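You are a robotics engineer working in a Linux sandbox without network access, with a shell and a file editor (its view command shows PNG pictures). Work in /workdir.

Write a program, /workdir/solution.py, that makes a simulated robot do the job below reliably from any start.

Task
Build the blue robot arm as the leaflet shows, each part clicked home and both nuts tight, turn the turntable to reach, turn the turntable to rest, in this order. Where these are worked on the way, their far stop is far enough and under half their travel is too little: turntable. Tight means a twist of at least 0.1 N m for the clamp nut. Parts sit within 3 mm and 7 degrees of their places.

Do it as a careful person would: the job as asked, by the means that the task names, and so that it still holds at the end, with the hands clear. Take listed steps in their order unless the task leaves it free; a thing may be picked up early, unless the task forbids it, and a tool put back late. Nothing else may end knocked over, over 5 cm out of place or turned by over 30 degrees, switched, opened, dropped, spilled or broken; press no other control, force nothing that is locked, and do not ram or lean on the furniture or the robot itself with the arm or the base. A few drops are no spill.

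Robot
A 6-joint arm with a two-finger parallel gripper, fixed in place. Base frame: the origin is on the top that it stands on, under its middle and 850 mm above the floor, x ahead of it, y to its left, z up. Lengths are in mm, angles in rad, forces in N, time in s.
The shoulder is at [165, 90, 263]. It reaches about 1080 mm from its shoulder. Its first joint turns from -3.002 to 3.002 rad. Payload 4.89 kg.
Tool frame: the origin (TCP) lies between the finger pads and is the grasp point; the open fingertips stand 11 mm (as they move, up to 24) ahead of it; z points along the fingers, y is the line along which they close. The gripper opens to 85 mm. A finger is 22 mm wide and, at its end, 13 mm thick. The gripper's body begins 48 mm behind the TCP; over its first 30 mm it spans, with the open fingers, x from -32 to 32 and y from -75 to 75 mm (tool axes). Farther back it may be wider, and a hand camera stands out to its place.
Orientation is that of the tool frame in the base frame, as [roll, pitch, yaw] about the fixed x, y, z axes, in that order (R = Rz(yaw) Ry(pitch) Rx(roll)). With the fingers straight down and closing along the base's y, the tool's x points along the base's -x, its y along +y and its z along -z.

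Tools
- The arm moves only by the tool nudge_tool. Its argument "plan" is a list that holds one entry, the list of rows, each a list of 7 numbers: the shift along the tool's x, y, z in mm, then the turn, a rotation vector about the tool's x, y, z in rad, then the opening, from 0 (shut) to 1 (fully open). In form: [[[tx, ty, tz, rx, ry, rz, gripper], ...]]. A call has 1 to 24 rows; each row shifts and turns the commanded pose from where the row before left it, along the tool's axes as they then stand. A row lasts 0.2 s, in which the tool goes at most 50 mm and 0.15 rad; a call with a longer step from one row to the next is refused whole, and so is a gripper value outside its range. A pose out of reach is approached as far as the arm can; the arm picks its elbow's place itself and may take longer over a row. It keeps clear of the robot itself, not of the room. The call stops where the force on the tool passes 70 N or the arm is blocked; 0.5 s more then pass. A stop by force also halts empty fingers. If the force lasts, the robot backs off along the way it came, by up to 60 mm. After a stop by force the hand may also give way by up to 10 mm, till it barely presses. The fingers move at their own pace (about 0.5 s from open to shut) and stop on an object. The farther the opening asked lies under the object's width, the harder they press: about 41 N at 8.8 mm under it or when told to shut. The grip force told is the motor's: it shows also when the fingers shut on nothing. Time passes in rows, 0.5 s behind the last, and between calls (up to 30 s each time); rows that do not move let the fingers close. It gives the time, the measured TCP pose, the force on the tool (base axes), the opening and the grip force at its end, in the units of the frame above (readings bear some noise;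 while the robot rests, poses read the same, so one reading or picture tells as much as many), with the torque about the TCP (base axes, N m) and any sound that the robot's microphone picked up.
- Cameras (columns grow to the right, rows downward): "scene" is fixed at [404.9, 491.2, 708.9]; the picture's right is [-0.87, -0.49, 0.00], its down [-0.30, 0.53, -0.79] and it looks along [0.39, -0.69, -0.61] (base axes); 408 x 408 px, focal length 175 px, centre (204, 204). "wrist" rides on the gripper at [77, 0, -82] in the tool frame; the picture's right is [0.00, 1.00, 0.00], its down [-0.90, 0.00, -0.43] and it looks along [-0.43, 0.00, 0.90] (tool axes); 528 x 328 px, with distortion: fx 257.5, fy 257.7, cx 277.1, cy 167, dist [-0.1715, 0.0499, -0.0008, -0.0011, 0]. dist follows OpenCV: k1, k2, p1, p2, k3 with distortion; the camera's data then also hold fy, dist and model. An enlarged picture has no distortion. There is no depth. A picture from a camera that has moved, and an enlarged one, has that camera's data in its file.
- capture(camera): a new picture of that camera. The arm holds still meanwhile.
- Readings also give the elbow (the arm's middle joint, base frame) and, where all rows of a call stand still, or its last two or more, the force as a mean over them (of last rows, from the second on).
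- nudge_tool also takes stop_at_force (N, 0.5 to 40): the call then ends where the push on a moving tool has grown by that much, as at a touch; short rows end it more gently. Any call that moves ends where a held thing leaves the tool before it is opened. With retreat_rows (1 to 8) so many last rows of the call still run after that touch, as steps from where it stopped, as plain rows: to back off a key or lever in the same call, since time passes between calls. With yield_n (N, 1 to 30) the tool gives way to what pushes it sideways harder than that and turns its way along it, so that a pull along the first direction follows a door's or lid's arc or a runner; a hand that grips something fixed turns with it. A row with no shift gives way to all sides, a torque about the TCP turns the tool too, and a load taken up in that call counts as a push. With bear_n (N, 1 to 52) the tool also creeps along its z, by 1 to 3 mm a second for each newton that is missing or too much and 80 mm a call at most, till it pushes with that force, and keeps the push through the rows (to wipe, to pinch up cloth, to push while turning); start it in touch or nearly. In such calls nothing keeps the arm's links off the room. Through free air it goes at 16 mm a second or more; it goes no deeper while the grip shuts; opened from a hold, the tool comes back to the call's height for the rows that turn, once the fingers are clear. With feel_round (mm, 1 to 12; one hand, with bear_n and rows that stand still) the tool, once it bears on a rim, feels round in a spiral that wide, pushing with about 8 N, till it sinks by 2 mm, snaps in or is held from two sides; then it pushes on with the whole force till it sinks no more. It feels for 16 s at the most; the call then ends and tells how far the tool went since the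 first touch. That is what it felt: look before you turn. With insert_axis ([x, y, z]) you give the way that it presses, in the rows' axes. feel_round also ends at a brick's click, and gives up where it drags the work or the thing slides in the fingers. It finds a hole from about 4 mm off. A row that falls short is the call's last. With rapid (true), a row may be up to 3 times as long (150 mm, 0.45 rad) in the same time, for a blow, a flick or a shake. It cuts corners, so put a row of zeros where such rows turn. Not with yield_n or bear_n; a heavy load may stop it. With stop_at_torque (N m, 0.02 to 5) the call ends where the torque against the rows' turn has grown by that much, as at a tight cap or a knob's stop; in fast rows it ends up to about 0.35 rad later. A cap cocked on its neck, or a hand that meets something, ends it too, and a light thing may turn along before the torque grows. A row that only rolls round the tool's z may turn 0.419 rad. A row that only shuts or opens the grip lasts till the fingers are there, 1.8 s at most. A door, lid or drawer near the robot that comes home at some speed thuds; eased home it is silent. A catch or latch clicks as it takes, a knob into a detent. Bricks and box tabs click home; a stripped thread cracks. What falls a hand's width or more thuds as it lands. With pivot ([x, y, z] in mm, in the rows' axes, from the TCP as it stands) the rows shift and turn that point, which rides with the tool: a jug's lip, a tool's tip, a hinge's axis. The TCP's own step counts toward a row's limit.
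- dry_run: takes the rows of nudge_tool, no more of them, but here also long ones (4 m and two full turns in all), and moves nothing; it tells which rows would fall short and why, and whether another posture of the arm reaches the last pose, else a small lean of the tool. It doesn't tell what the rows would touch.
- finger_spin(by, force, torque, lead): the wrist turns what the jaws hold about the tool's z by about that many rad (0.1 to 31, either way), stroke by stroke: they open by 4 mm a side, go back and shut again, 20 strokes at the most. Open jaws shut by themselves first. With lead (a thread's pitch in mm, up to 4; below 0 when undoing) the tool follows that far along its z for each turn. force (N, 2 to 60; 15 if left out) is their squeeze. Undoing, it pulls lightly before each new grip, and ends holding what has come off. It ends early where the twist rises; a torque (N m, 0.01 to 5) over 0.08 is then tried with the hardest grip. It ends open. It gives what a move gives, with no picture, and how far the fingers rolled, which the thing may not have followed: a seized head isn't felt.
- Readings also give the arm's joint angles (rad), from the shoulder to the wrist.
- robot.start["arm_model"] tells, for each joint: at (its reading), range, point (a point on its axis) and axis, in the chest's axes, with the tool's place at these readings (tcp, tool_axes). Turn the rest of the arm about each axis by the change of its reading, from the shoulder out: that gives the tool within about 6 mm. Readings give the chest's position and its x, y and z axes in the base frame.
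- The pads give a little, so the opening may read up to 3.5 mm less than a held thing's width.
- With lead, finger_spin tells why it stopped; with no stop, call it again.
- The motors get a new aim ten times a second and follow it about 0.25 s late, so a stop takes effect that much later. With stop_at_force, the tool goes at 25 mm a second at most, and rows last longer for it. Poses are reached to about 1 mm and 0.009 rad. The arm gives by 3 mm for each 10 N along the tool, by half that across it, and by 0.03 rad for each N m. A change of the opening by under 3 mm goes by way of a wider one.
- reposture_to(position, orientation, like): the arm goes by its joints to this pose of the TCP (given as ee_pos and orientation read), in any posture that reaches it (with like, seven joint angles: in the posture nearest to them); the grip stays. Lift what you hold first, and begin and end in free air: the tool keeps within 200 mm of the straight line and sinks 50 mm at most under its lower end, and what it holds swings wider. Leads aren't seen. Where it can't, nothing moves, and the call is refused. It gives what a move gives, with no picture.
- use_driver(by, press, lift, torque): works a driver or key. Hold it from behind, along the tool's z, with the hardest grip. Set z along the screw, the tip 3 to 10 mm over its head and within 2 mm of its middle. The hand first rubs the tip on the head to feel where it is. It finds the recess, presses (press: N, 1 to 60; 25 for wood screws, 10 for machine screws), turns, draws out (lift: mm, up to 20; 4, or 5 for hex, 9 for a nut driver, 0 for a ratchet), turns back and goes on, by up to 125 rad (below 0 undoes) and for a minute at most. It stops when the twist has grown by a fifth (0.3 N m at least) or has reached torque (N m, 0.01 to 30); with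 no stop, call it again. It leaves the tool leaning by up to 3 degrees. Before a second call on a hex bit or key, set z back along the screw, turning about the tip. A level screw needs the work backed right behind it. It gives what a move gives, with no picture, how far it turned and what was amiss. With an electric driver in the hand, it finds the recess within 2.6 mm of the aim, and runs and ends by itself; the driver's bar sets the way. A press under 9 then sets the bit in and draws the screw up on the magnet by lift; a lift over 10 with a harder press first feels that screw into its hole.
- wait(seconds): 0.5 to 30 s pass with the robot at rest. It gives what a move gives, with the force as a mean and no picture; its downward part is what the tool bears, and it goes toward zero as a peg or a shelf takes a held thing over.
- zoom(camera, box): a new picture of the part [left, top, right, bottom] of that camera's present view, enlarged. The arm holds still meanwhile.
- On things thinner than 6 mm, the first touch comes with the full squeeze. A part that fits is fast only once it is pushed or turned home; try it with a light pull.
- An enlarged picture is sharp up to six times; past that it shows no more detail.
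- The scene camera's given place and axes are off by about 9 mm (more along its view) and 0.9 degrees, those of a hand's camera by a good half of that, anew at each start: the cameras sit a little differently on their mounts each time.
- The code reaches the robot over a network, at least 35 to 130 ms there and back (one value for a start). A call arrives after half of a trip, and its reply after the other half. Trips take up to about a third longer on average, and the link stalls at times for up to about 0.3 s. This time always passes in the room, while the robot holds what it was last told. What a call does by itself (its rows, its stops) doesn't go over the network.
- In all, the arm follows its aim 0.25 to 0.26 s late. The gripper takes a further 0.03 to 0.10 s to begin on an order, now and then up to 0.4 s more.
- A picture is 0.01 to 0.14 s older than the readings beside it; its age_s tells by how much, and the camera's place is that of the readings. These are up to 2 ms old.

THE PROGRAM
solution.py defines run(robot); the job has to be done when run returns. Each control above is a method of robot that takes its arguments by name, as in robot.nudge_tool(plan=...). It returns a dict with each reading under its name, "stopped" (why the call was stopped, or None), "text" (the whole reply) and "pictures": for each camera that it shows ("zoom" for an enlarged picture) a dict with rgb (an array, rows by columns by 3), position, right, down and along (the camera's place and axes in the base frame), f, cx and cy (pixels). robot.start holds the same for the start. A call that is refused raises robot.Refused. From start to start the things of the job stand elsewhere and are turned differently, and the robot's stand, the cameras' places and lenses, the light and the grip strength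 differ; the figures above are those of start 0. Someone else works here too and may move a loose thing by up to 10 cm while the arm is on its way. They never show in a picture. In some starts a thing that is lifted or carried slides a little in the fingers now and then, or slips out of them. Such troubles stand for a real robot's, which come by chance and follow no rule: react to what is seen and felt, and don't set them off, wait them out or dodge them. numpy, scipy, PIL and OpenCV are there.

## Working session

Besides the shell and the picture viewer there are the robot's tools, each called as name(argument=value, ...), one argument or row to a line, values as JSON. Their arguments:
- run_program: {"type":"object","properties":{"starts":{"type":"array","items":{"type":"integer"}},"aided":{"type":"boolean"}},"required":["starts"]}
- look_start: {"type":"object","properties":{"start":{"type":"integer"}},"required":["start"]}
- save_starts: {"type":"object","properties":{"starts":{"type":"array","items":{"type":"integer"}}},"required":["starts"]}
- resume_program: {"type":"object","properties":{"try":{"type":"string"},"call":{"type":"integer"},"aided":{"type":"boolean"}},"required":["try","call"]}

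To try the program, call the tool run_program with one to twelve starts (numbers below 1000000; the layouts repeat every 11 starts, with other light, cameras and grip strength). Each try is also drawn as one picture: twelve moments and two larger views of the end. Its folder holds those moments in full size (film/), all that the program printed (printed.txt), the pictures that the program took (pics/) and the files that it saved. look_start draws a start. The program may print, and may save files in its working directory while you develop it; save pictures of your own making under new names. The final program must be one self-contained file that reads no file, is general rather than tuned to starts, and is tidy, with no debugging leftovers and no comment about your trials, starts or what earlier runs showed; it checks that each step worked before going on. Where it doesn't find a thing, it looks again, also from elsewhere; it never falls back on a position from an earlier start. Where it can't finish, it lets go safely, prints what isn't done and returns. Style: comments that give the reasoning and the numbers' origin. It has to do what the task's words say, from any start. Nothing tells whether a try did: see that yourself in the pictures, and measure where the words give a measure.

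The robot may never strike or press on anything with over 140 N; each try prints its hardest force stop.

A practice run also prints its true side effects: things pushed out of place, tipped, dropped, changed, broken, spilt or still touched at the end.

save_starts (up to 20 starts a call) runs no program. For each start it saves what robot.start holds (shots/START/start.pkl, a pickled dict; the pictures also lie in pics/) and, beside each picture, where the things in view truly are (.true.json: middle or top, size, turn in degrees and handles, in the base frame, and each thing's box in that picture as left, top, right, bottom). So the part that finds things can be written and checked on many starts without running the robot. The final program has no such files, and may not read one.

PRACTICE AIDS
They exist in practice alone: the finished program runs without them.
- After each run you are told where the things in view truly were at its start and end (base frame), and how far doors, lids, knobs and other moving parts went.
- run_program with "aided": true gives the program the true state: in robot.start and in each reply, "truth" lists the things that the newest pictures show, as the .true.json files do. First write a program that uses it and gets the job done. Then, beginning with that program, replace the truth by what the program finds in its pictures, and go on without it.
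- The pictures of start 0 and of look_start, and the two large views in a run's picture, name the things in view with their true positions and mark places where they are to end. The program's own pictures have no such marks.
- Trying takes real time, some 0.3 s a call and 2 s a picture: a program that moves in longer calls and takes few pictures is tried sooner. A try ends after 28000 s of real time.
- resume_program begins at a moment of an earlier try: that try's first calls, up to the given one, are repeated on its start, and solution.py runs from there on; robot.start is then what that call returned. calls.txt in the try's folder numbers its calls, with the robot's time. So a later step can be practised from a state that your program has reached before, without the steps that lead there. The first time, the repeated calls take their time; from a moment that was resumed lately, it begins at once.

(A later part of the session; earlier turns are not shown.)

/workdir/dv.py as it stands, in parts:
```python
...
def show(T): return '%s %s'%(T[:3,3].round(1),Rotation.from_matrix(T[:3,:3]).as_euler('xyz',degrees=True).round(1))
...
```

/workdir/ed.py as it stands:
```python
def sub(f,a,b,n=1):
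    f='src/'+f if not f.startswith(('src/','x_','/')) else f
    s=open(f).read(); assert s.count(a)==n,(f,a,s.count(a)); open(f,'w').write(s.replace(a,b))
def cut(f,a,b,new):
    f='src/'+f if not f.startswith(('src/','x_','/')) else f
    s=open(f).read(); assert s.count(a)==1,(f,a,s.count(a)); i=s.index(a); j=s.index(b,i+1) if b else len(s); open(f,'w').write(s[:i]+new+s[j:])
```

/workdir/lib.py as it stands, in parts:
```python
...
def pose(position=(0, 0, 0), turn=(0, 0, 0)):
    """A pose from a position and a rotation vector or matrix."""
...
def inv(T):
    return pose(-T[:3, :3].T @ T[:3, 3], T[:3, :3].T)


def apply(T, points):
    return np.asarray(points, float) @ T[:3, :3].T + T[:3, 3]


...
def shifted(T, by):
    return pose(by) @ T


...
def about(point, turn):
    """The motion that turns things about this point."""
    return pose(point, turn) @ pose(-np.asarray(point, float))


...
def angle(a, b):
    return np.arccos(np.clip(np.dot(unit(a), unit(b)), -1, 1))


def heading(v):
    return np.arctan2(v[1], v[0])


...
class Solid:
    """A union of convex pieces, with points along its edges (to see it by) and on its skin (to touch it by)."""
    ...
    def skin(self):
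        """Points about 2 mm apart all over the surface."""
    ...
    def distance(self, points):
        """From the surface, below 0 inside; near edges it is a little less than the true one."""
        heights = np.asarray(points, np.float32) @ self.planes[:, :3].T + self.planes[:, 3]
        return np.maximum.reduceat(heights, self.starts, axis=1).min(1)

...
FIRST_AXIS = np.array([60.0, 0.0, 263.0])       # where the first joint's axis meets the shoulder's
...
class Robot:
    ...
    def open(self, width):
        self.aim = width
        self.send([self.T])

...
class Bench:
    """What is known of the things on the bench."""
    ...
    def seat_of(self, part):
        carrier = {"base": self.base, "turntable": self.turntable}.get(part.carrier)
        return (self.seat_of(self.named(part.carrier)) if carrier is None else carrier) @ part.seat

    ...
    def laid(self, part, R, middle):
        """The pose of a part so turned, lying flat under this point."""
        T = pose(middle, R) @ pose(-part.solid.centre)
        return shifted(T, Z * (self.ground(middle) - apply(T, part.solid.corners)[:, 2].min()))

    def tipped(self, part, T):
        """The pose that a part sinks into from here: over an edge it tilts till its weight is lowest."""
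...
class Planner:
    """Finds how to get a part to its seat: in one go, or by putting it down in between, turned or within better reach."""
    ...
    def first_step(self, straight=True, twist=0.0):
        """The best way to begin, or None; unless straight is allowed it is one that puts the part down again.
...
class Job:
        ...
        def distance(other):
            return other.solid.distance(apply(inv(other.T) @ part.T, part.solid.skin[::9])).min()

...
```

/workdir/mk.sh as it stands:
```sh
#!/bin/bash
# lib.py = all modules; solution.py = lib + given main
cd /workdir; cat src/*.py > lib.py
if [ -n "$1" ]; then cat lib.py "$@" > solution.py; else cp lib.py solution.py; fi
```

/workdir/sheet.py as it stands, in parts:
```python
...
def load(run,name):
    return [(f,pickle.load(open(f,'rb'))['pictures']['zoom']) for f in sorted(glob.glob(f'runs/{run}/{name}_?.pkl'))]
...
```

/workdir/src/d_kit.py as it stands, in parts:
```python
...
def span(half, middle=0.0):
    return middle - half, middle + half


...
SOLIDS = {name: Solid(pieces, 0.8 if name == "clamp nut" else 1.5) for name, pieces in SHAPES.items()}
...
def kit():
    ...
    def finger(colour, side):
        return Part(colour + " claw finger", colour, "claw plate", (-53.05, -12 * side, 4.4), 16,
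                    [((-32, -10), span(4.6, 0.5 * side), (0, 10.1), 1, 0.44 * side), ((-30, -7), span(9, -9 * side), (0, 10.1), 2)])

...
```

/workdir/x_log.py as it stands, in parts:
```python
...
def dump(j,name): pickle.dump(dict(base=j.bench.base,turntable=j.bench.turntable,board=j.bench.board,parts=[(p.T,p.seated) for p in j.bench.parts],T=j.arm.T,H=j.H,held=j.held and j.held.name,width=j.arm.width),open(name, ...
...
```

```bash
cd /workdir && cat src/f_bench.py; head -30 runs/021_start10/calls.txt | cut -c1-200
```

```text
# ---------------------------------------------------------------- the bench

# Shares of a part's edges that the pictures bear out. One that is there shows 0.3 to 0.8, the right part in a wrong
# attitude up to 0.4, and one that isn't there under 0.1.
PLAIN, SURE, FAIR = 0.45, 0.35, 0.22


def likelihood(T):
    """Few parts lie upside down, and many would look much the same if they did."""
    return 1.0 if T[2, 2] > -0.7 else 0.8


def printed(T, views):
    """Only its print tells the battery's top from its bottom: 1 if the views show print on the top at this pose,
    -1 if they show none, 0 if they don't show that face."""
    face = apply(T, [(x, y, 21.7) for x in np.arange(-16, 14, 0.5) for y in np.arange(-8, 8, 0.5)])
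    shades = [np.percentile(sample(view.rgb, view.project(face)[0][None])[0, :, 0], (3, 60)) for view in views
              if angle(view.camera[:3, 3] - face[0], T[:3, 2]) < 1.2]
    return 0 if not shades else 1 if min(dark / usual for dark, usual in shades) < 0.85 else -1


class Bench:
    """What is known of the things on the bench."""

    def __init__(self):
        self.base = self.turntable = self.board = None
        self.parts = kit()

    def named(self, name):
        return next(part for part in self.parts if part.name == name)

    def things(self, but=()):
        """(solid, pose) of all that has been found, but for these parts."""
        fixed = zip(("base", "turntable", "parts board"), (self.base, self.turntable, self.board))
        return ([(SOLIDS[name], T) for name, T in fixed if T is not None]
                + [(part.solid, part.T) for part in self.parts if part.T is not None and part not in but])

    def seat_of(self, part):
        carrier = {"base": self.base, "turntable": self.turntable}.get(part.carrier)
        return (self.seat_of(self.named(part.carrier)) if carrier is None else carrier) @ part.seat

    def loose(self):
        return [part for part in self.parts if not part.seated]

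    def built(self):
        """The base and the turntable, each with all that sits on it, as two solids."""
        groups = [list(SHAPES["base"]), list(SHAPES["turntable"])]
        for part in self.parts:
            if part.seated:
                on_table = part.carrier != "base"
                T = inv(self.turntable if on_table else self.base) @ self.seat_of(part)
                groups[on_table] += [piece.moved(T) for piece in part.solid.pieces]
        return [Solid(pieces) for pieces in groups]

    def set_stand(self, base, turntable):
        self.base, self.turntable = planar(base), planar(turntable)
        for part in self.parts:
            if part.seated:
                part.T = self.seat_of(part)

    @property
    def turned(self):
        """The turntable's angle from REST."""
        return wrap(heading(self.turntable[:3, 0]) - heading(self.base[:3, 0]))

    def track(self, views, base, reaches=(3, 1.5, 1), blockers=()):
        """Follows the turntable, and if asked the base, in new views: neither is fixed, so any push may move them.

        Returns the share of edges borne out; if that is too small, nothing is changed.
        """
        lower, upper = self.built()
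        B, T, slack = self.base, self.turntable, reaches[0] / 3
        if base:
            B, support = fit(lower, B, views, reaches, [*blockers, (upper, T)], (slack, slack, 0.02, 2e-4, 2e-4, 0.01 * slack), most=900)
            T = B @ inv(self.base) @ T
        if base != "only":
            T, support = fit(upper, T, views, reaches, [*blockers, (lower, B)], (slack, slack, 0.02, 2e-4, 2e-4, 0.04 * slack), T, 1200)
            B = B if base else shifted(B, T[:3, 3] - B[:3, 3])
        if support > FAIR:
            self.set_stand(B, T)
        return support

    def sits(self, part, views):
        """Whether the views show a part in its seat; a part that they hardly show is taken to be there."""
        seat, blockers = self.seat_of(part), self.things(but=[part])
        if sum(len(Edges(part.solid, seat, view, 1, blockers, 400).points) for view in views) < 30:
            return True
        held, support = fit(part.solid, seat, views, (2, 1), blockers, (0.5, 0.5, 0.1, 0.01, 0.01, 0.01))
        free, other = fit(part.solid, seat, views, (5, 2.5, 1), blockers, (2, 2, 3, 0.1, 0.1, 0.1))
        off = gap(free, held, part.solid.centre)[0] > 2.5 or angle(free[:3, 2], Z) > 0.1
        return support > FAIR / 2 and not (off and other > 1.25 * support)

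    def to_come(self, part):
        """(solid, pose) of the parts that will sit in the arm by the time that this one goes in, and don't yet."""
        return [(other.solid, self.seat_of(other)) for other in self.parts[:self.parts.index(part)] if not other.seated]

    def ground(self, points, spare=0.0):
        """The height of what a loose part would lie on at these points, with the raised areas widened by spare."""
        x, y, _ = np.moveaxis(apply(inv(self.base), points), -1, 0)
        height = np.where(np.hypot(x, y) < 47.7 + spare, DECK, 9.0 * ((abs(x - 16) < 115.6 + spare) & (abs(y) < 65.8 + spare)))
        if self.board is not None:
            over = np.all(abs(apply(inv(self.board), points)[..., :2]) < np.add(BOARD[:2], spare), -1)
            height = np.maximum(height, BOARD[2] * over)
        return height

    def spot_board(self, views):
        """The parts board, roughly: a rectangle of wood with none round it (the floor is wood too), on a 4 mm grid."""
        grid = np.stack([*np.meshgrid(np.arange(-900, 600, 4), np.arange(-700, 300, 4)), np.full((250, 375), BOARD[2])], -1)
        grid = apply(self.base, grid)
        wood, seen = np.zeros((2,) + grid.shape[:2], np.float32)
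        for view in views:
            pixels, depth = view.project(grid)
            shows = view.inside(pixels) & (depth > 0)
            wood += shows * (lookup(view.blurred(1)[1], pixels, COLOURS.index("wood")) - 0.5)
            seen += shows
        offsets, best = np.stack(np.meshgrid(*[np.arange(-280, 281, 4)] * 2), -1), (0.0, None)
        for a in np.arange(0, np.pi, 0.03):
            beyond = (abs(offsets @ pose(turn=a * Z)[:2, :2]) - BOARD[:2]).max(2)
            inner, rim = beyond < 0, (beyond > 0) & (beyond < 20)
            score = cv2.filter2D(wood / np.maximum(seen, 1), -1, np.float32(inner / inner.sum() - rim / rim.sum()),
                                 borderType=cv2.BORDER_CONSTANT)
            if score.max() > best[0]:
                best = score.max(), planar(pose(grid.reshape(-1, 3)[score.argmax()], (a + heading(self.base[:3, 0])) * Z))
        return best

    def fit_board(self, views):
        """Sets the parts board exactly; its pegs tell which way round it lies."""
        solid = SOLIDS["parts board"]
        T, _ = fit(solid, self.board, views, (12, 6, 3, 1.5), loose=(20, 20, 0.01, 1e-4, 1e-4, 0.1))
        pegs = Solid(solid.pieces[1:])
        self.board = planar(max((T, T @ pose(turn=np.pi * Z)), key=lambda P: fit(pegs, P, views, (2,), loose=[0.01] * 6)[1]))

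    def laid(self, part, R, middle):
        """The pose of a part so turned, lying flat under this point."""
        T = pose(middle, R) @ pose(-part.solid.centre)
        return shifted(T, Z * (self.ground(middle) - apply(T, part.solid.corners)[:, 2].min()))

    def tipped(self, part, T):
        """The pose that a part sinks into from here: over an edge it tilts till its weight is lowest."""
        skin = part.solid.skin[::2]
        for step in (0.15, 0.06, 0.02, 0.006):
            poses = [about(apply(T, part.weight_at), (a * step, b * step, 0)) @ T
                     for a, b in itertools.product((0, -1, 1, -2, 2), repeat=2)]
            points = np.array([apply(P, skin) for P in poses])
            lifts = (self.ground(points) - points[..., 2]).max(1)
            T = shifted(poses[lifts.argmin()], Z * lifts.min())
        return T

    def guesses(self, part, sketch, seed, rests):
        """The best matches round a seed (with None, anywhere in the sketch), for these attitudes and all headings."""
        def laid_at(pixel, R):
            spot = sketch.rays_end(pixel, 15)
            return self.laid(part, R, sketch.rays_end(pixel, apply(self.laid(part, R, spot), part.solid.centre)[2]))

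        found = []
        for rest in rests:
            alike = sum(abs(rest[2] @ S[:3, :3] @ rest[2] - 1) < 0.01 for S in part.symmetries)
            count = int(2 * np.pi * part.solid.reach / 5 / alike) + 1
            for k in range(count):
                R = pose(turn=Z * 2 * np.pi * k / count / alike)[:3, :3] @ rest
                pixel = seed
                if seed is None:
                    score, T = sketch.match(part.solid, laid_at(sketch.middle, R), anywhere=True)
                    pixel = sketch.pixels(apply(T, part.solid.centre))
                found.append(sketch.match(part.solid, laid_at(pixel, R)))
        return found

    def measure(self, part, T, views, reaches):
        """Fits a loose part from this pose on; returns its pose and the share of its edges borne out.

        Height and tilt show badly from above, so they are taken from how it must lie, unless the pictures clearly
        tell otherwise (it may lean on another part).
        """
        blockers = self.things(but=[part])
        views = [view for view in views if view.inside(view.project(apply(T, part.solid.centre))[0], -10)]
        free, free_support = fit(part.solid, T, views, reaches, blockers, (8, 8, 4, 0.1, 0.1, 0.2), most=250)
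        if free_support < 0.7 * FAIR:
            return free, free_support
        T, support = fit(part.solid, self.tipped(part, free), views, (2, 1.5), blockers, (3, 3, 0.03, 0.002, 0.002, 0.1), most=250)
        if support < 0.8 * free_support:
            T, support = free, 0.8 * free_support
        if part.threaded and abs(T[2, 2]) < 0.99:         # a round part is reckoned to lie with its y axis level
            T = T @ pose(turn=Z * heading(T[2, :2]))
        return T, support

    def examine(self, part, views):
        """Measures a part in close views. From afar most parts look much the same turned end for end, so that is tried too."""
        T, support = self.measure(part, part.T, views, (5, 2.5, 1.5))
        best = T, support * likelihood(T)
        for axis in (X, Y, Z):
            turn = about(part.solid.centre, np.pi * axis)
            if support > 0.7 * FAIR and not any(np.allclose(turn[:3, :3], S[:3, :3]) for S in part.symmetries):
                twin, share = self.measure(part, self.tipped(part, T @ turn), views, (4, 2, 1.5))
                best = max(best, (twin, 0.97 * share * likelihood(twin)), key=lambda entry: entry[1])
        T, support = best
        if part.name == "battery pack":
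            over = T @ about(part.solid.centre, np.pi * X)
            T = over if printed(over, views) > printed(T, views) else T
        return T, support / likelihood(best[0])

    def judge(self, part, guesses, views):
        """Fits the best few distinct guesses to all views; returns the best pose and its share of edges borne out."""
        tried, best = [], (None, 0.0)
        for score, T in sorted(guesses, key=lambda guess: -guess[0]):
            if len(tried) == 6 or (tried and score < (0.85 if best[1] > SURE else 0.65) * tried[0][0]):
                break
            if (any(np.all(np.less(gap(T, other, part.solid.centre), (12, 0.4))) for _, other in tried)
                    or any(np.linalg.norm(apply(T, part.solid.centre) - spot) < 15 for spot in part.not_at)):
                continue
            tried.append((score, T))
            tipped = self.tipped(part, T)
            for start in [T, tipped] if max(gap(T, tipped, part.solid.centre) / np.array([1.5, 0.04])) > 1 else [T]:
                P, support = self.measure(part, start, views, (6, 3, 1.5))
                support *= likelihood(P)
                if support > best[1] and not self.taken(apply(P, part.solid.skin[::5]), part):
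                    best = P, support
        return best

    def taken(self, points, part):
        """Whether a good share of these points lies inside other things."""
        inside = points[:, 2] < self.ground(points) - 3
        for other in self.parts:
            if other.T is not None and other is not part and np.linalg.norm(other.middle - points.mean(0)) < 140:
                inside |= other.solid.distance(apply(inv(other.T), points)) < 0.5
        return inside.mean() > 0.12

    def seeds(self, part, sketches):
        """(sketch, seed) pairs on patches of the part's colour; of seeds at one spot, that nearest to a picture's middle."""
        area = np.prod(np.sort(part.solid.high - part.solid.low)[1:]) * 0.6
        found = [(sketch, seed) for sketch in sketches for seed in sketch.blobs(part.colour, area)]
        others = [other for other in self.parts if other.T is not None and other is not part]
        kept, spots = [], []
        for sketch, seed in sorted(found, key=lambda entry: np.linalg.norm(entry[1] - entry[0].middle)):
            spot = sketch.rays_end(seed, 15)
            if (all(np.linalg.norm(spot - other) > 14 for other in spots)
                    and all(other.solid.distance(apply(inv(other.T), [spot]))[0] > 4 for other in others)):
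                kept.append((sketch, seed))
                spots.append(spot)
        return kept

    def search(self, parts, views, enough=SURE):
        """Looks for these parts in the views, till enough of their edges are borne out: the large ones first, and
        first as they usually lie and by their colour."""
        sketches = [Sketch(view, 1.0) for view in views]
        best = {part: 0.0 for part in parts}
        for usual, by_colour in ((True, True), (True, False), (False, True), (False, False)):
            for part in sorted(parts, key=lambda part: -part.solid.reach):
                if best[part] >= enough or (by_colour and part.colour == "white"):
                    continue
                rests = [R for k, R in enumerate(part.rests) if usual == (k == 0 or R[2, 2] > 0.95)]
                seeds = self.seeds(part, sketches) if by_colour else [(sketch, None) for sketch in sketches]
                guesses = [guess for sketch, seed in seeds for guess in self.guesses(part, sketch, seed, rests)]
                T, support = self.judge(part, guesses, views)
                if support > max(best[part] * 1.1, FAIR):
                    part.T, best[part] = T, support
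        return best


1 2.6 s nudge_tool
2 6.1 s nudge_tool
3 7.2 s wait
4 7.3 s zoom
5 8.7 s wait
6 8.8 s zoom
7 12.3 s wait
8 12.4 s zoom
9 18.8 s nudge_tool
10 19.9 s wait
11 20.0 s zoom
12 22.6 s nudge_tool
13 23.6 s wait
14 23.7 s zoom
15 26.0 s nudge_tool
16 27.1 s wait
17 27.1 s zoom
18 31.2 s nudge_tool
19 32.3 s wait
20 32.4 s zoom
21 37.9 s nudge_tool
22 38.7 s nudge_tool
23 39.8 s wait
24 39.9 s zoom
25 41.2 s nudge_tool
26 42.4 s wait
27 42.4 s zoom
28 49.0 s nudge_tool
29 50.1 s wait
30 50.2 s zoom
```

```bash
cd /workdir && grep -n "blue claw" -A4 runs/021_start10/log.txt | head -30 | cut -c1-220; ls runs/021_start10/*.pkl | head; cat t8.py; cat t10.py; cat ov.py
```

```text
2:  78   search 9 {'battery p': 0.44, 'control b': 0.51, 'shoulder ': 0.47, 'clamp bar': 0.75, 'left clam': 0.67, 'right cla': 0.38, 'upper arm': 0.59, 'elbow ser': 0.54, 'servo cli': 0.66, 'forearm': 0.43, 'claw plat': 
3-  78 == battery pack  rt 282 cpu 61
4- 116   examine 0.48 [908.4 -60.1   8.1][ -0.2  -0.2 -65.7] moved 0.6 0.01 ['o1', 'o2']
5- 116   take w29.7+12 tip[ 4.  0. 15.] dir[ 0.3  0.  -1. ] lean 15 roll 1.0 cost 1.3 seat 
6- 132   holds w29.9 [-0.3  0.  -0.5][0.  0.1 0. ]
--
102: 879 == blue claw finger ASIDE rt 1223 cpu 165
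103- 906   examine 0.60 [779.8 108.1   3.7][ 21.4  -1.9 177.3] moved 0.5 0.01 ['o41', 'o42']
104- 906   SETBACK no grip on it was found
105- 908 == forearm  rt 1243 cpu 167
106- 917   examine 0.38 [754.5 -11.3   8.1][ 0.4 -0.2 55. ] moved 0.1 0.00 ['o43', 'o44']
--
153:1187 == blue claw finger  rt 1539 cpu 212
154-1200   examine 0.60 [779.7 108.2   3.6][ 21.3  -1.8 177.2] moved 0.1 0.00 ['o63', 'o64']
155-1200   SETBACK no grip on it was found
156:1200 == blue claw finger  rt 1556 cpu 215
157-1213   examine 0.56 [779.5 108.2   3.7][ 21.5  -1.9 177.3] moved 0.2 0.00 ['o65', 'o66']
158-1213   SETBACK no grip on it was found
159:1213 == blue claw finger  rt 1573 cpu 219
160-1226   examine 0.51 [779.7 108.3   2.8][ 21.4  -1.8 177.3] moved 0.9 0.00 ['o67', 'o68']
161-1226   SETBACK no grip on it was found
162:1226 == blue claw finger  rt 1585 cpu 221
163-1239   examine 0.61 [779.6 108.1   3.6][ 21.4  -1.8 177.3] moved 0.8 0.00 ['o69', 'o70']
164-1239   SETBACK no grip on it was found
165:1239 == blue claw finger  rt 1597 cpu 224
166-1252   examine 0.60 [779.7 108.3   3.6][ 21.4  -1.8 177.3] moved 0.2 0.00 ['o71', 'o72']
167-1252   SETBACK no grip on it was found
168:1252 == blue claw finger  rt 1611 cpu 227
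169-1266   examine 0.58 [779.9 108.2   3.6][ 21.2  -1.7 177.2] moved 0.2 0.01 ['o73', 'o74']
170-1266   SETBACK no grip on it was found
runs/021_start10/state0906.pkl
runs/021_start10/state1200.pkl
runs/021_start10/state1213.pkl
runs/021_start10/state1226.pkl
runs/021_start10/state1239.pkl
runs/021_start10/state1252.pkl
runs/021_start10/state1265.pkl
runs/021_start10/state1278.pkl
runs/021_start10/state1291.pkl
runs/021_start10/state1304.pkl
exec(open('dv.py').read())
VERB=len(sys.argv)==2
b=Bench()
t0=time.time(); print([len(p.grasps.G) for p in b.parts],time.time()-t0)
def desc(p,g,P):
    gr=p.grasps; G=gr.G[g]; T=P@G
    return 'w%.1f tip%s dir%s hold %.1f push %.1f own %.1f lean %.0f roll %.1f'%(gr.width[g],apply(G,Z*fingertip(gr.width[g])).round(0),G[:3,2].round(1)+0,gr.hold[g],gr.push[g],gr.own_cost(g),np.degrees(angle(T[:3,2],-Z)),roll_of(T))
for s in map(int,sys.argv[1:]):
    b.base,b.board,Ts=pickle.load(open('scene%d.pkl'%s,'rb'))
    if s==6: b.base=shifted(b.base,[-43,-10,0])
    b.turntable=b.base
    for p,T in zip(b.parts,Ts):
        p.T=T@pose(turn=Z*heading(T[2,:2])) if p.threaded else T; p.seated=False
        if T[2,2]<-.7 and p.name!='clamp bar': p.T=b.tipped(p,T@about(p.solid.centre,np.pi*X))
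    print('START',s); tall=time.time()
    for p in b.parts:
        for k in range(4):
            t0=time.time(); pl=Planner(b,p); st=pl.first_step()
            for tw in (.35,-.35,.7,-.7):
                st=st or pl.first_step(twist=tw)
            t1=time.time()
            if st is None: print('  NO PLAN',p.name,show(p.T),'%.1fs'%(t1-t0)); break
            g,P,room,straight,tw,cost=st
            if tw: print('  TWIST',p.name,tw,room,desc(p,g,P),'%.1fs'%(t1-t0)); p.T=P; continue
            pass; G=p.grasps.G[g]; w=p.grasps.width[g]
            goal=pl.at_seat(g)[0] if straight else pl.parking(g,inv(G)); t2=time.time()
            lying=goal
            if not straight and goal: goal,lying=goal
            if goal is None: print('  NO PARKING',p.name,desc(p,g,P)); break
            sp=Space(b); A=sp.stance(p.middle,210,(0,1.5,-1.5,2.8,-2.8),(0,.45,-.45)); ok=''
            if A is None: ok+=' NO STANCE'
            elif sp.route(A,drawn_back(P@G,APPROACH),[(np.eye(4),swept(w,ROOM))]) is None: ok+=' NO ROUTE IN'
            boxes=[(np.eye(4),swept(w)),(inv(G),p.solid.boxes)]
            if Space(b,[p]).route(raised(P@G,35),raised(goal@G,(p.depth if straight else 0)+HOVER),boxes) is None: ok+=' NO ROUTE OUT'
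            if VERB or ok or not straight or cost>6 or t1-t0>5: print('  %-17s %s %.1f'%(p.name,'seat' if straight else 'PARK',cost),desc(p,g,P),'%.1f %.1f %.1fs'%(t1-t0,t2-t1,time.time()-t2),ok)
            p.T=lying
            if straight: break
        p.T=b.seat_of(p); p.seated=True
    print('  %.0f s'%(time.time()-tall))
exec(open('dv.py').read())
b=Bench(); b.base,b.board,Ts=pickle.load(open('scene%s.pkl'%sys.argv[1],'rb')); b.turntable=b.base
if sys.argv[1]=='6': b.set_stand(shifted(b.base,[-43,-10,0]),shifted(b.base,[-43,-10,0]))
for p,T in zip(b.parts,Ts): p.T=T
for p in b.parts:
    if (len(sys.argv)<3 and 'right' not in p.name and 'blue' not in p.name) or any(a in p.name for a in sys.argv[2:]):
        t0=time.time(); pl=Planner(b,p); gr=p.grasps; gr.releases; t1=time.time(); on,nx=pl.onward
        print(p.name,'%.0fs %.0fs'%(t1-t0,time.time()-t1),len(gr.releases))
        for k,R in enumerate(p.rests):
            g=nx[k]
            if g is None: print('   up',R[2].round(2)+0,'NO WAY'); continue
            to,tl,c=min(gr.releases,key=lambda w:w[2][g]+on[w[0]]); direct=gr.taking(R)[g]+gr.hold[g]+pl.seat_bound[g]+gr.own_cost(g)+pl.at_seat(g)[1]
            dr,cs=gr.leaving(tl); s=cs[:,g].argmin()
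            print('  ',k,'up',R[2].round(1)+0,'st %.2f cost %.1f'%(p.steadiness[k],on[k]),'w%.1f'%gr.width[g],'dir',gr.G[g][:3,2].round(1)+0,'SEAT' if abs(direct-on[k])<1e-6 else '-> %d tilt %.1f drop %.0f'%(to,angle(tl[2],p.rests[to][2]),dr[s,g]))
    p.seated=True; p.T=b.seat_of(p)
import sys,cv2,numpy as np,glob
# usage: ov.py RUN S:n S:n ... -> m.png
ims=[]
for a in sys.argv[2:]:
    s,n=a.split(':'); ims.append(cv2.imread('runs/%03d_start%s/o%03d.jpg'%(int(sys.argv[1]),s,int(n))))
k=2 if len(ims)<=4 else 3
h,w=ims[0].shape[:2]
ims=[cv2.resize(i,(w,h)) for i in ims]
while len(ims)%k: ims.append(np.zeros_like(ims[0]))
cv2.imwrite('m.png',np.vstack([np.hstack(ims[i:i+k]) for i in range(0,len(ims),k)]))
```

```bash
cd /workdir && python3 ov.py 21 10:41 10:42 && ls runs/021_start10/ | grep -v "^o\|^state"
```

```text
calls.txt
film
film.png
log.txt
pics
printed.txt
solution.py
```

View /workdir/m.png

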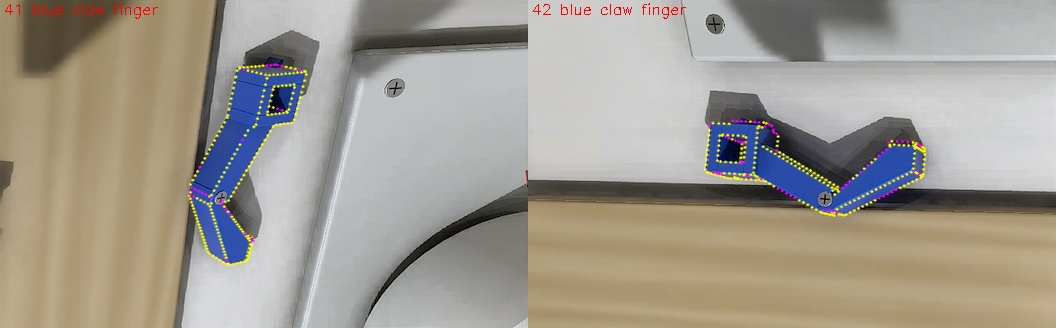

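```bash
cd /workdir && cat dv.py | head -60; cat > t13.py <<'E'
exec(open('dv.py').read())
b=Bench()
for s in range(11):
    b.base,b.board,Ts=pickle.load(open('scene%d.pkl'%s,'rb'))
    print(s,'base',show(b.base),'board in base',show(inv(b.base)@b.board))
for k,p in enumerate(b.parts):
    out=[]
    for s in range(11):
        base,board,Ts=pickle.load(open('scene%d.pkl'%s,'rb'))
        m=apply(inv(base)@Ts[k],p.solid.centre); out.append('%d,%d'%(m[0],m[1]))
    print('%-17s'%p.name,' '.join(out))
E
python3 t13.py
```

```text
import pickle,json,glob,time,sys
exec(open('/workdir/lib.py').read())
np.set_printoptions(suppress=True,precision=2,linewidth=200)
def show(T): return '%s %s'%(T[:3,3].round(1),Rotation.from_matrix(T[:3,:3]).as_euler('xyz',degrees=True).round(1))
def truth(s):
    out=[]
    for f in sorted(glob.glob('/workdir/shots/%d/pics/*.true.json'%s)):
        for t in json.load(open(f))['things']:
            if not any(o['name']==t['name'] and o['centre']==t['centre'] for o in out): out.append(t)
    return out
def mkview(d,mount,white):
    v=View(dict(rgb=d['rgb'],f=d['f'],cx=d['centre'][0]+.5,cy=d['centre'][1]+.5,position=d['told'][:3,3],along=d['told'][:3,2],right=d['told'][:3,0]),mount,white)
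    v.hand=hand_solid(d['width']),d['T']; v.kind=d.get('kind'); return v
def overlay(view,items,zoom=1):
    im=(255*np.clip(view.rgb[...,::-1]*.85,0,1)**.6).astype(np.uint8).copy()
    im=cv2.resize(im,None,fx=zoom,fy=zoom)
    for solid,T in items:
        e=Edges(solid,T,view,1,[],500)
        if len(e.points):
            for p,s in zip(view.project(apply(T,e.points))[0],e.support(T)): cv2.circle(im,tuple(int(k) for k in ((p+.5)*zoom-.5)*16),12,(0,255,255) if s>.3 else (255,0,255),-1,cv2.LINE_AA,4)
    return im
def montage(ims,cols,name='m.png'):
    ims=list(ims)
    while len(ims)%cols: ims.append(ims[0]*0)
    cv2.imwrite(name,np.vstack([np.hstack(ims[i:i+cols]) for i in range(0,len(ims),cols)]))

import re,os
from PIL import Image
class Run:
    """views of a run, by time"""
    def __init__(s,r,st):
        s.d=glob.glob('/workdir/runs/%03d_start%d'%(r,st))[0]; s.log=open(s.d+'/log.txt').read().split('\n')
        l=[x for x in s.log if 'calibrated True' in x][0]; n=[float(v) for v in re.findall(r'-?\d+\.?\d*',l.split('True')[1])]
        s.base=pose(n[:3],np.radians(n[5])*Z); s.mount=pose(n[6:9],np.array(n[9:12])/1000)
        s.calls=[(int(a.split()[0]),float(a.split()[1])) for a in open(s.d+'/calls.txt') if 'zoom' in a and a.split()[0].isdigit()]
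        s.files=sorted(glob.glob(s.d+'/pics/*_zoom.png'),key=lambda f:int(os.path.basename(f).split('_')[0]))
        s.white=white_of(np.array(Image.open(s.files[1]).convert('RGB')))
    def view(s,i,width=85):
        f=s.files[i]; d=json.load(open(f[:-3]+'json')); d['rgb']=np.array(Image.open(f).convert('RGB'))
        v=View(d,s.mount,s.white); v.hand=hand_solid(width),v.told@inv(CAMERA); return v
    def before(s,t,n=2,width=85):
        k=[i for i,c in enumerate(s.calls) if c[1]<=t+0.6][-n:]
        return [s.view(i,width) for i in k]
    def examines(s):
        cur=None
        for l in s.log:
            if '==' in l: cur=l.split('==')[1].split('  ')[0].replace('ASIDE','').split(' rt')[0].strip()
            if ' examine ' in l:
                n=[float(v) for v in re.findall(r'-?\d+\.?\d*',l.split('moved')[0])]
                yield cur,n[0],n[1],pose(n[2:5],Rotation.from_euler('xyz',n[5:8],degrees=True).as_matrix())
0 base [868.3 204.8   0. ] [0.  0.  0.5] board in base [-160.7 -198.6    0. ] [ 0.   0.  -0.5]
1 base [ 759.4 -469.5    0. ] [  0.    0.  -45.3] board in base [-157.6 -201.1    0. ] [0.  0.  0.2]
2 base [869.8 204.6   0. ] [ 0.   0.  -0.3] board in base [-157.2 -201.3    0. ] [0.  0.  0.3]
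3 base [ 759.6 -469.4    0. ] [  0.   0. -45.] board in base [-159.5 -200.     0. ] [ 0.   0.  -0.1]
4 base [869.1 205.    0. ] [0. 0. 0.] board in base [-158.8 -200.3    0. ] [ 0.  0. -0.]
5 base [868.6 205.    0. ] [0. 0. 0.] board in base [-158.7 -199.6    0. ] [ 0.   0.  -0.1]
6 base [942.6 208.7   0. ] [ 0.   0.  -1.3] board in base [-227.8 -208.7    0. ] [0.  0.  1.3]
7 base [850.9 201.    0. ] [ 0.   0.  -3.3] board in base [-228.1 -209.7    0. ] [0.  0.  3.3]
8 base [868.5 205.1   0. ] [0.  0.  0.4] board in base [-159.4 -198.8    0. ] [ 0.   0.  -0.3]
9 base [868.8 204.9   0. ] [0.  0.  0.1] board in base [-159.2 -199.6    0. ] [ 0.   0.  -0.1]
10 base [868.6 204.7   0. ] [0.  0.  0.2] board in base [-159.7 -199.9    0. ] [ 0.   0.  -0.2]
battery pack      48,-284 -72,-202 -6,-272 -3,-270 183,-253 57,-222 -37,-297 -214,-302 91,-172 19,-298 39,-265
control board     125,-185 84,-114 46,-126 -36,-197 -194,-76 26,-152 -33,-121 122,-141 7,-151 168,-134 26,-153
shoulder servo    -267,-96 -290,-96 -441,-82 -103,-297 -58,-289 -294,-98 -347,-133 -327,-92 -294,-71 -369,-276 -353,-91
clamp bar         -170,-132 218,-181 -420,-309 -189,-104 -149,-204 160,-168 -456,-90 17,-159 -307,-253 -166,-96 -454,-103
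left clamp nut    -329,-197 24,-185 65,-226 -134,-186 -394,-193 -387,-81 -423,-194 -41,-199 -143,-151 -406,-80 -251,-175
right clamp nut   203,-232 -149,-243 -275,-315 -509,-162 -120,-315 -10,-300 7,-179 -534,-167 125,-105 -458,-223 -403,-263
upper arm         -385,-127 -425,-200 -346,-97 -389,-186 -410,-126 -199,-87 -223,-261 -421,-156 -184,-106 -425,-146 -348,-215
elbow servo       -269,-212 -466,-95 -283,-144 -277,-103 -451,-183 -169,-220 -502,-207 -477,-264 -409,-71 -267,-213 -450,-223
servo clip        -403,-250 -491,-204 -201,-79 -185,-190 -300,-221 -422,-163 -526,-270 -280,-264 6,-273 -110,-309 -146,-77
forearm           -209,-303 -236,-301 -362,-242 -299,-248 -237,-323 -172,-301 -308,-266 -114,-293 -441,-235 -273,-313 -143,-256
claw plate        -58,-148 -160,-116 -37,-135 220,-114 152,-140 -76,-128 -128,-159 -130,-153 204,-185 -6,-160 -49,-219
claw servo        -163,-90 -94,-311 -184,-166 -126,-79 -65,-196 -62,-208 -241,-315 -373,-322 -73,-111 -53,-92 -224,-79
green claw finger -126,-220 32,-248 -133,-87 -19,-116 -22,-134 -64,-255 -132,-262 -240,-111 -46,-272 124,-257 202,-86
blue claw finger  -61,-281 -354,-209 -170,-222 111,-149 104,-233 -345,-217 -16,-231 -116,-207 -156,-263 -113,-208 -64,-99
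```

```bash
cd /workdir && cat > e2.py <<'E'
from ed import *
sub('d_kit.py','''                    [((-32, -10), span(4.6, 0.5 * side), (0, 10.1), 1, 0.44 * side), ((-30, -7), span(9, -9 * side), (0, 10.1), 2)])''',
'''                    [((-32, -10), span(4.6, 0.5 * side), (0, 10.1), 1, 0.44 * side), ((-30, -7), span(9, -9 * side), (0, 10.1), 2),
                     ((-58, 7.9), span(4, 0.75 * side), (0, 10.1), 0), (span(7.5), span(7.9), (5.5, 11.9), 1)])''')
E
python3 e2.py && ./mk.sh && cat > t14.py <<'E'
exec(open('dv.py').read())
# Monte Carlo: parts at random places; usage t14.py seed seconds [names]
rng=np.random.default_rng(int(sys.argv[1])); T_END=time.time()+float(sys.argv[2]); names=sys.argv[3:]
b=Bench(); stat=collections.defaultdict(lambda:np.zeros(4,int))
def scene(s,k):
    b.base,b.board,Ts=pickle.load(open('scene%d.pkl'%s,'rb'))
    if s==6: b.base=shifted(b.base,[-43,-10,0])
    b.turntable=b.base
    for i,(p,T) in enumerate(zip(b.parts,Ts)):
        p.T=T@pose(turn=Z*heading(T[2,:2])) if p.threaded else T; p.seated=i<k
        if T[2,2]<-.7 and p.name!='clamp bar': p.T=b.tipped(p,T@about(p.solid.centre,np.pi*X))
        if p.seated: p.T=b.seat_of(p)
while time.time()<T_END:
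    s=rng.integers(11); k=rng.integers(14); p=b.parts[k]
    if names and not any(n in p.name for n in names): continue
    scene(s,k)
    R0=max(p.rests,key=lambda R:R[2]@p.T[2,:3])
    at=apply(b.base,(rng.uniform(-540,220),rng.uniform(-325,-70),0))
    if np.hypot(*(at-FIRST_AXIS)[:2])>1000: continue
    T=b.tipped(p,b.laid(p,pose(turn=Z*rng.uniform(0,7))[:3,:3]@R0,at)); pts=apply(T,p.solid.skin[::5])
    q=apply(inv(b.base),pts)
    if np.any((abs(q[:,0]-16)<118)&(q[:,1]>-68)): continue
    if any(o is not p and o.solid.distance(apply(inv(o.T),pts)).min()<8 for o in b.parts): continue
    if Solid(SOLIDS['parts board'].pieces[1:]).distance(apply(inv(b.board),pts)).min()<3: continue
    p.T=T@pose(turn=Z*heading(T[2,:2])) if p.threaded and abs(T[2,2])<.99 else T
    pl=Planner(b,p); st=pl.first_step(); kind=0 if st and st.straight else 1
    if st is None:
        kind=2
        for tw in (.35,-.35,.7,-.7): st=st or pl.first_step(twist=tw)
    if st is None:
        kind=3; near=min(o.solid.distance(apply(inv(o.T),pts)).min() for o in b.parts if o is not p and not o.seated) if k<13 else 999
        print('NO PLAN',s,p.name,apply(inv(b.base),p.middle).round(0),'tilt %.0f'%np.degrees(angle(T[2,:3],R0[2])),'near %.0f'%near,'r %.0f'%np.hypot(*(at-FIRST_AXIS)[:2]),flush=True)
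        pickle.dump((s,k,p.T),open('mc/%d_%d_%d.pkl'%(s,k,rng.integers(1e5)),'wb'))
    stat[p.name][kind]+=1
for p in b.parts: print(p.name,stat[p.name],end='; ')
E
mkdir -p mc; export OMP_NUM_THREADS=1 OPENBLAS_NUM_THREADS=1; (python3 t14.py 1 480 > o1.txt 2>&1 &) ; python3 t14.py 2 480 > o2.txt 2>&1; sleep 15; cat o1.txt; echo; cat o2.txt
```

```text
battery pack [4 1 0 0]; control board [3 0 0 0]; shoulder servo [6 2 0 0]; clamp bar [5 0 0 0]; left clamp nut [7 1 0 0]; right clamp nut [4 5 0 0]; upper arm [2 2 0 0]; elbow servo [5 0 1 0]; servo clip [11  0  0  0]; forearm [4 1 0 0]; claw plate [4 1 0 0]; claw servo [8 1 0 0]; green claw finger [8 0 0 0]; blue claw finger [6 1 0 0]; 
battery pack [4 1 0 0]; control board [6 5 0 0]; shoulder servo [4 3 0 0]; clamp bar [8 0 0 0]; left clamp nut [3 3 0 0]; right clamp nut [4 3 0 0]; upper arm [2 2 1 0]; elbow servo [7 0 0 0]; servo clip [13  0  0  0]; forearm [8 0 0 0]; claw plate [4 0 1 0]; claw servo [6 1 0 0]; green claw finger [7 2 0 0]; blue claw finger [9 1 0 0]; 
```

```bash
cd /workdir && python3 - <<'E'
s=open('t14.py').read()
s=s.replace("at=apply(b.base,(rng.uniform(-540,220),rng.uniform(-325,-70),0))","at=apply(b.base,(rng.uniform(-200,220),rng.uniform(-135,-70),0))")
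s=s.replace("pl=Planner(b,p); st=pl.first_step(); kind=0 if st and st.straight else 1","pl=Planner(b,p); pl.onward=([0]*len(p.rests),None); st=pl.first_step(False); kind=0")
s=s.replace("st or pl.first_step(twist=tw)","st or pl.first_step(False,twist=tw)")
open('t15.py','w').write(s)
E
export OMP_NUM_THREADS=1 OPENBLAS_NUM_THREADS=1; (python3 t15.py 1 400 > o1.txt 2>&1 &) ; python3 t15.py 2 400 > o2.txt 2>&1; sleep 15; cat o1.txt; echo; cat o2.txt
```

```text
NO PLAN 10 left clamp nut [  -6. -104.    6.] tilt 0 near 18 r 810
NO PLAN 4 claw plate [  77. -110.   16.] tilt 17 near 50 r 890

NO PLAN 1 clamp bar [ 37. -99.   4.] tilt 0 near 67 r 865
NO PLAN 2 clamp bar [  73. -112.    9.] tilt 31 near 45 r 887
battery pack [7 0 0 0]; control board [11  0  1  0]; shoulder servo [11  0  0  0]; clamp bar [11  0  2  2]; left clamp nut [17  0  0  0]; right clamp nut [22  0  1  0]; upper arm [11  0  2  0]; elbow servo [13  0  1  0]; servo clip [13  0  0  0]; forearm [13  0  0  0]; claw plate [13  0  3  0]; claw servo [14  0  0  0]; green claw finger [18  0  0  0]; blue claw finger [28  0  1  0]; 
```

```bash
cd /workdir && cat o1.txt | tail -2; grep -n "left clamp nut" -A9 runs/021_start17/log.txt | head -50 | cut -c1-200; grep -n "clamp bar" -A7 runs/021_start16/log.txt | head -40 | cut -c1-200
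```

```text
NO PLAN 8 clamp bar [  1. -82.   4.] tilt 0 near 34 r 819
battery pack [9 0 0 0]; control board [11  0  0  0]; shoulder servo [10  0  0  0]; clamp bar [5 0 0 1]; left clamp nut [18  0  0  1]; right clamp nut [23  0  1  0]; upper arm [7 0 3 0]; elbow servo [11  0  1  0]; servo clip [11  0  0  0]; forearm [3 0 1 0]; claw plate [14  0  0  1]; claw servo [19  0  0  0]; green claw finger [11  0  1  0]; blue claw finger [20  0  0  0]; 43: 357 == left clamp nut  rt 741 cpu 180
44- 365   examine 0.52 [946.3  29.1   0. ][-0.   0.1  8.1] moved 0.2 0.06 ['o19', 'o20']
45- 365   take w16.7+12 tip[-5.  0.  2.] dir[ 0.  0. -1.] lean 0 roll 0.0 cost 10.8 PARK 
46- 386   holds w16.7 [-0.7  0.  -1.4][0.  0.1 0. ]
47- 386   parking NONE
48- 386   SETBACK there is no room to put it down
49- 386   parking NONE
50- 386   SETBACK there is no room to put it down
51- 416      nudge_ {'stop_at_force': 3} h=-88.8 F [ 1.2 -1.2  0.6] w16.7 ['stopped in row 10: force']
52: 418 == left clamp nut  rt 813 cpu 207
53- 426   examine 0.63 [664.3  28.1   8. ][  0.1  -0.1 167.4] moved 0.3 0.04 ['o21', 'o22']
54- 426   take w16.7+12 tip[0. 0. 5.] dir[ 0.  0. -1.] lean 0 roll 0.0 cost 4.1 seat 
55- 444   holds w16.5 [0.9 0.  0. ][ 0.  -0.1  0. ]
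56- 448   regard 0.53 0.59 drift 0.5 [-0.   0.2  0. ][-0.   0.6  0. ] 
57- 448   track 0.56 [-0.  -0.1  0. ][0.  0.  1.3] angle 1.2 ['o23']
58- 455      nudge_ {'stop_at_force': 3} h=5.3 F [-0.4  0.7  0. ] w16.5 ['stopped in row 5: force']
59- 522      finger {} [866.3 215.6 128.9] F [ 0.3  0.2 -0.8] w25.6 ['fingers rolled: 21.293', 'strokes: 8']
60- 593      finger {} [866.4 216.1 127.7] F [ 0.5 -0.4  0.1] w25.6 ['fingers rolled: 16.65', 'strokes: 8', 'stopped: the twist at the wrist rose to the torque asked for']
61: 596   sits left clamp nut True 0.59 0.60 [-0.9  0.4  1. ][-0.5  2.3  0.1] ['o24']
62- 596 == right clamp nut  rt 1017 cpu 215
63- 604   examine 0.62 [515.4  24.4   8. ][ 0.1 -0.1 -3.6] moved 0.4 0.00 ['o25', 'o26']
64- 604   take w16.7+12 tip[0. 0. 5.] dir[ 0.  0. -1.] lean 0 roll -1.0 cost 2.6 seat 
65- 625   holds w16.8 [-0.2  0.  -0.4][0.  0.2 0. ]
66- 631   regard 0.44 0.47 drift 0.6 [ 0.2 -0.   0.1][-0.2  0.7  0. ] 
67- 631   track 0.54 [-0.4  0.4  0. ][ 0.  0. -1.] angle 0.2 ['o27']
68- 638      nudge_ {'stop_at_force': 3} h=6.9 F [-2.1  2.3 -0.3] w16.8 ['stopped in row 5: force']
69- 645      nudge_ {'bear_n': 5} h=5.4 F [0.4 1.  0.3] w16.8 ['the tool went since the first touch: [0.0, 0.0, 0.1]', 'stopped in row 3: it sank and bears again, or is held from two sides']
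70- 704      finger {} [933.4 213.4 129.1] F [ 0.  -0.3  0.7] w25.5 ['fingers rolled: 18.151', 'strokes: 7']
--
153:1196   sits left clamp nut True 0.57 0.59 [0.1 0.1 0. ][ 2.2  1.2 -1. ] 
154-1196   sits right clamp nut True 0.51 0.50 [-0.1  0.6  0.3][ 1.7  1.3 -0.5] 
155-1213   track 0.47 [-0.2  0.   0. ][ 0.   0.  -0.3] angle 0.3 ['o63', 'o64']
156-1213   sits upper arm True 0.31 0.35 [ 0.8 -0.3 -0.9][-0.3 -0.1  1.1] 
157-1213   sits elbow servo True 0.25 0.27 [-0.2  0.4 -1. ][ 1.7  2.5 -0.3] 
158-1213   sits servo clip True 0.63 0.73 [-0.8  0.3 -1.3][ 2.   2.5 -0.4] 
159-1213   sits forearm True 0.45 0.48 [ 0.1  0.1 -0.3][-0.2 -0.3  0.1] 
160-1213   sits claw plate True 0.55 0.55 [-0.2  0.1 -0.3][-0.1 -0.2  0.1] 
161-1213   sits claw servo True 0.54 0.56 [-0.4 -0.1  0.4][0.1 1.  0.1] 
162-1213   sits green claw finger True 0.54 0.54 [0.  0.2 0.1][ 0.6 -0.4 -0. ] 
2:  82   search 9 {'battery p': 0.49, 'control b': 0.44, 'shoulder ': 0.53, 'clamp bar': 0.62, 'left clam': 0.61, 'right cla': 0.58, 'upper arm': 0.53, 'elbow ser': 0.47, 'servo cli': 0.66, 'forearm':
3-  82 == battery pack  rt 355 cpu 86
4- 120   examine 0.47 [927.7 -17.4   8. ][-0.  -0.1 38.4] moved 0.1 0.01 ['o1', 'o2']
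5- 120   take w29.7+12 tip[ 4.  0. 15.] dir[ 0.3  0.  -1. ] lean 15 roll -0.9 cost 1.2 seat 
6- 138   holds w30.0 [ 0.   0.  -0.6][0.  0.1 0. ]
7- 145   regard 0.24 0.39 drift 0.0 [-0.4 -0.4 -0.1][ 0.   0.4 -0.2] 
8- 145   track 0.49 [0.5 0.2 0. ][ 0.   0.  -0.3] angle 0.0 ['o3']
9- 151      nudge_ {'stop_at_force': 4} h=6.6 F [-0.5 -0.6 -0.2] w30.0 ['stopped in row 5: force']
--
33: 263 == clamp bar  rt 581 cpu 119
34- 276   examine 0.79 [1030.3   37.     0.1][-0.5 -0.  98.5] moved 0.3 0.00 ['o13', 'o14']
35- 276   take w15.9+37 tip[-9.  0.  8.] dir[-0.5  0.  -0.9] lean 30 roll 0.6 cost 6.1 seat twist 0.70
36- 301   SETBACK the fingers shut to 0 mm on it, not to 16
37: 302 == clamp bar  rt 619 cpu 131
38- 315   examine 0.24 [1024.8   32.     0.1][ -0.1  -0.  129. ] moved 2.8 0.17 ['o15', 'o16']
39: 315   search 2 {'clamp bar': 0.81}
40- 315   examine 0.81 [1020.5   28.9    0.1][  0.2  -0.  120.3] moved 0.0 0.00 ['o17', 'o18']
41- 315   take w15.9+12 tip[9. 0. 8.] dir[ 0.5  0.  -0.9] lean 30 roll 1.0 cost 6.1 seat 
42- 332   holds w16.1 [0.2 0.  0. ][0.  0.1 0. ]
43- 338   regard 0.54 0.66 drift 1.0 [-0.1 -0.3 -0. ][-0.   0.  -0.2] 
44- 338   track 0.54 [ 0.2 -0.   0. ][0.  0.  0.1] angle -0.3 ['o19']
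45- 344      nudge_ {'stop_at_force': 4} h=15.3 F [-0.1 -0.8 -0.4] w16.1 ['stopped in row 3: force']
46- 348      nudge_ {'bear_n': 10} h=0.4 F [ 0.4 -0.1  0.4] w16.1 ['the tool went since the first touch: [-0.5, -0.4, -14.6]', 'stopped in row 3: it sank and bears again, or is held from two sides']
--
48: 351   sits clamp bar True 0.58 0.60 [-0.5  0.5  1.2][0.6 0.7 0.1] ['o20']
49- 351 == left clamp nut  rt 667 cpu 137
50- 360   examine 0.59 [859.6 -95.3   0. ][0.  0.  1.4] moved 0.1 0.05 ['o21', 'o22']
51- 360   take w16.7+12 tip[5. 0. 2.] dir[ 0.  0. -1.] lean 0 roll 1.3 cost 10.6 PARK 
52- 381   holds w16.7 [-0.6  0.  -0.1][0.  0.2 0. ]
53- 381   parking [610.9   5.    8.5][ 0.  0. 90.] [610.9   5.    8.1][ 0.  0. 90.]
54- 391   regard 0.37 0.63 drift 0.1 [ 0.2 -0.7  0.1][-0.3  0.5 -0.2] 
55- 396 == left clamp nut  rt 711 cpu 145
--
163:1439   sits clamp bar True 0.50 0.53 [0.6 0.3 0.6][ 1.6  0.1 -0.5] 
164-1439   sits left clamp nut True 0.49 0.55 [-0.2 -0.1  0.5][ 2.4  1.7 -1.5] 
165-1439   sits right clamp nut True 0.46 0.49 [-0.2  0.8  0.7][0.8 0.9 0.7] 
166-1455   track 0.43 [-0.1  0.2  0. ][0.  0.  0.1] angle -0.8 ['o65', 'o66']
167-1455   sits upper arm True 0.33 0.34 [ 1.3 -0.7 -0.2][-0.2 -0.9  0.2] 
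168-1455   sits elbow servo True 0.23 0.25 [-0.6  0.3 -0.3][ 0.9  2.2 -0.3] 
169-1455   sits servo clip True 0.69 0.72 [ 0.  -0.4  0.1][ 0.7 -0.3 -0.3] 
```

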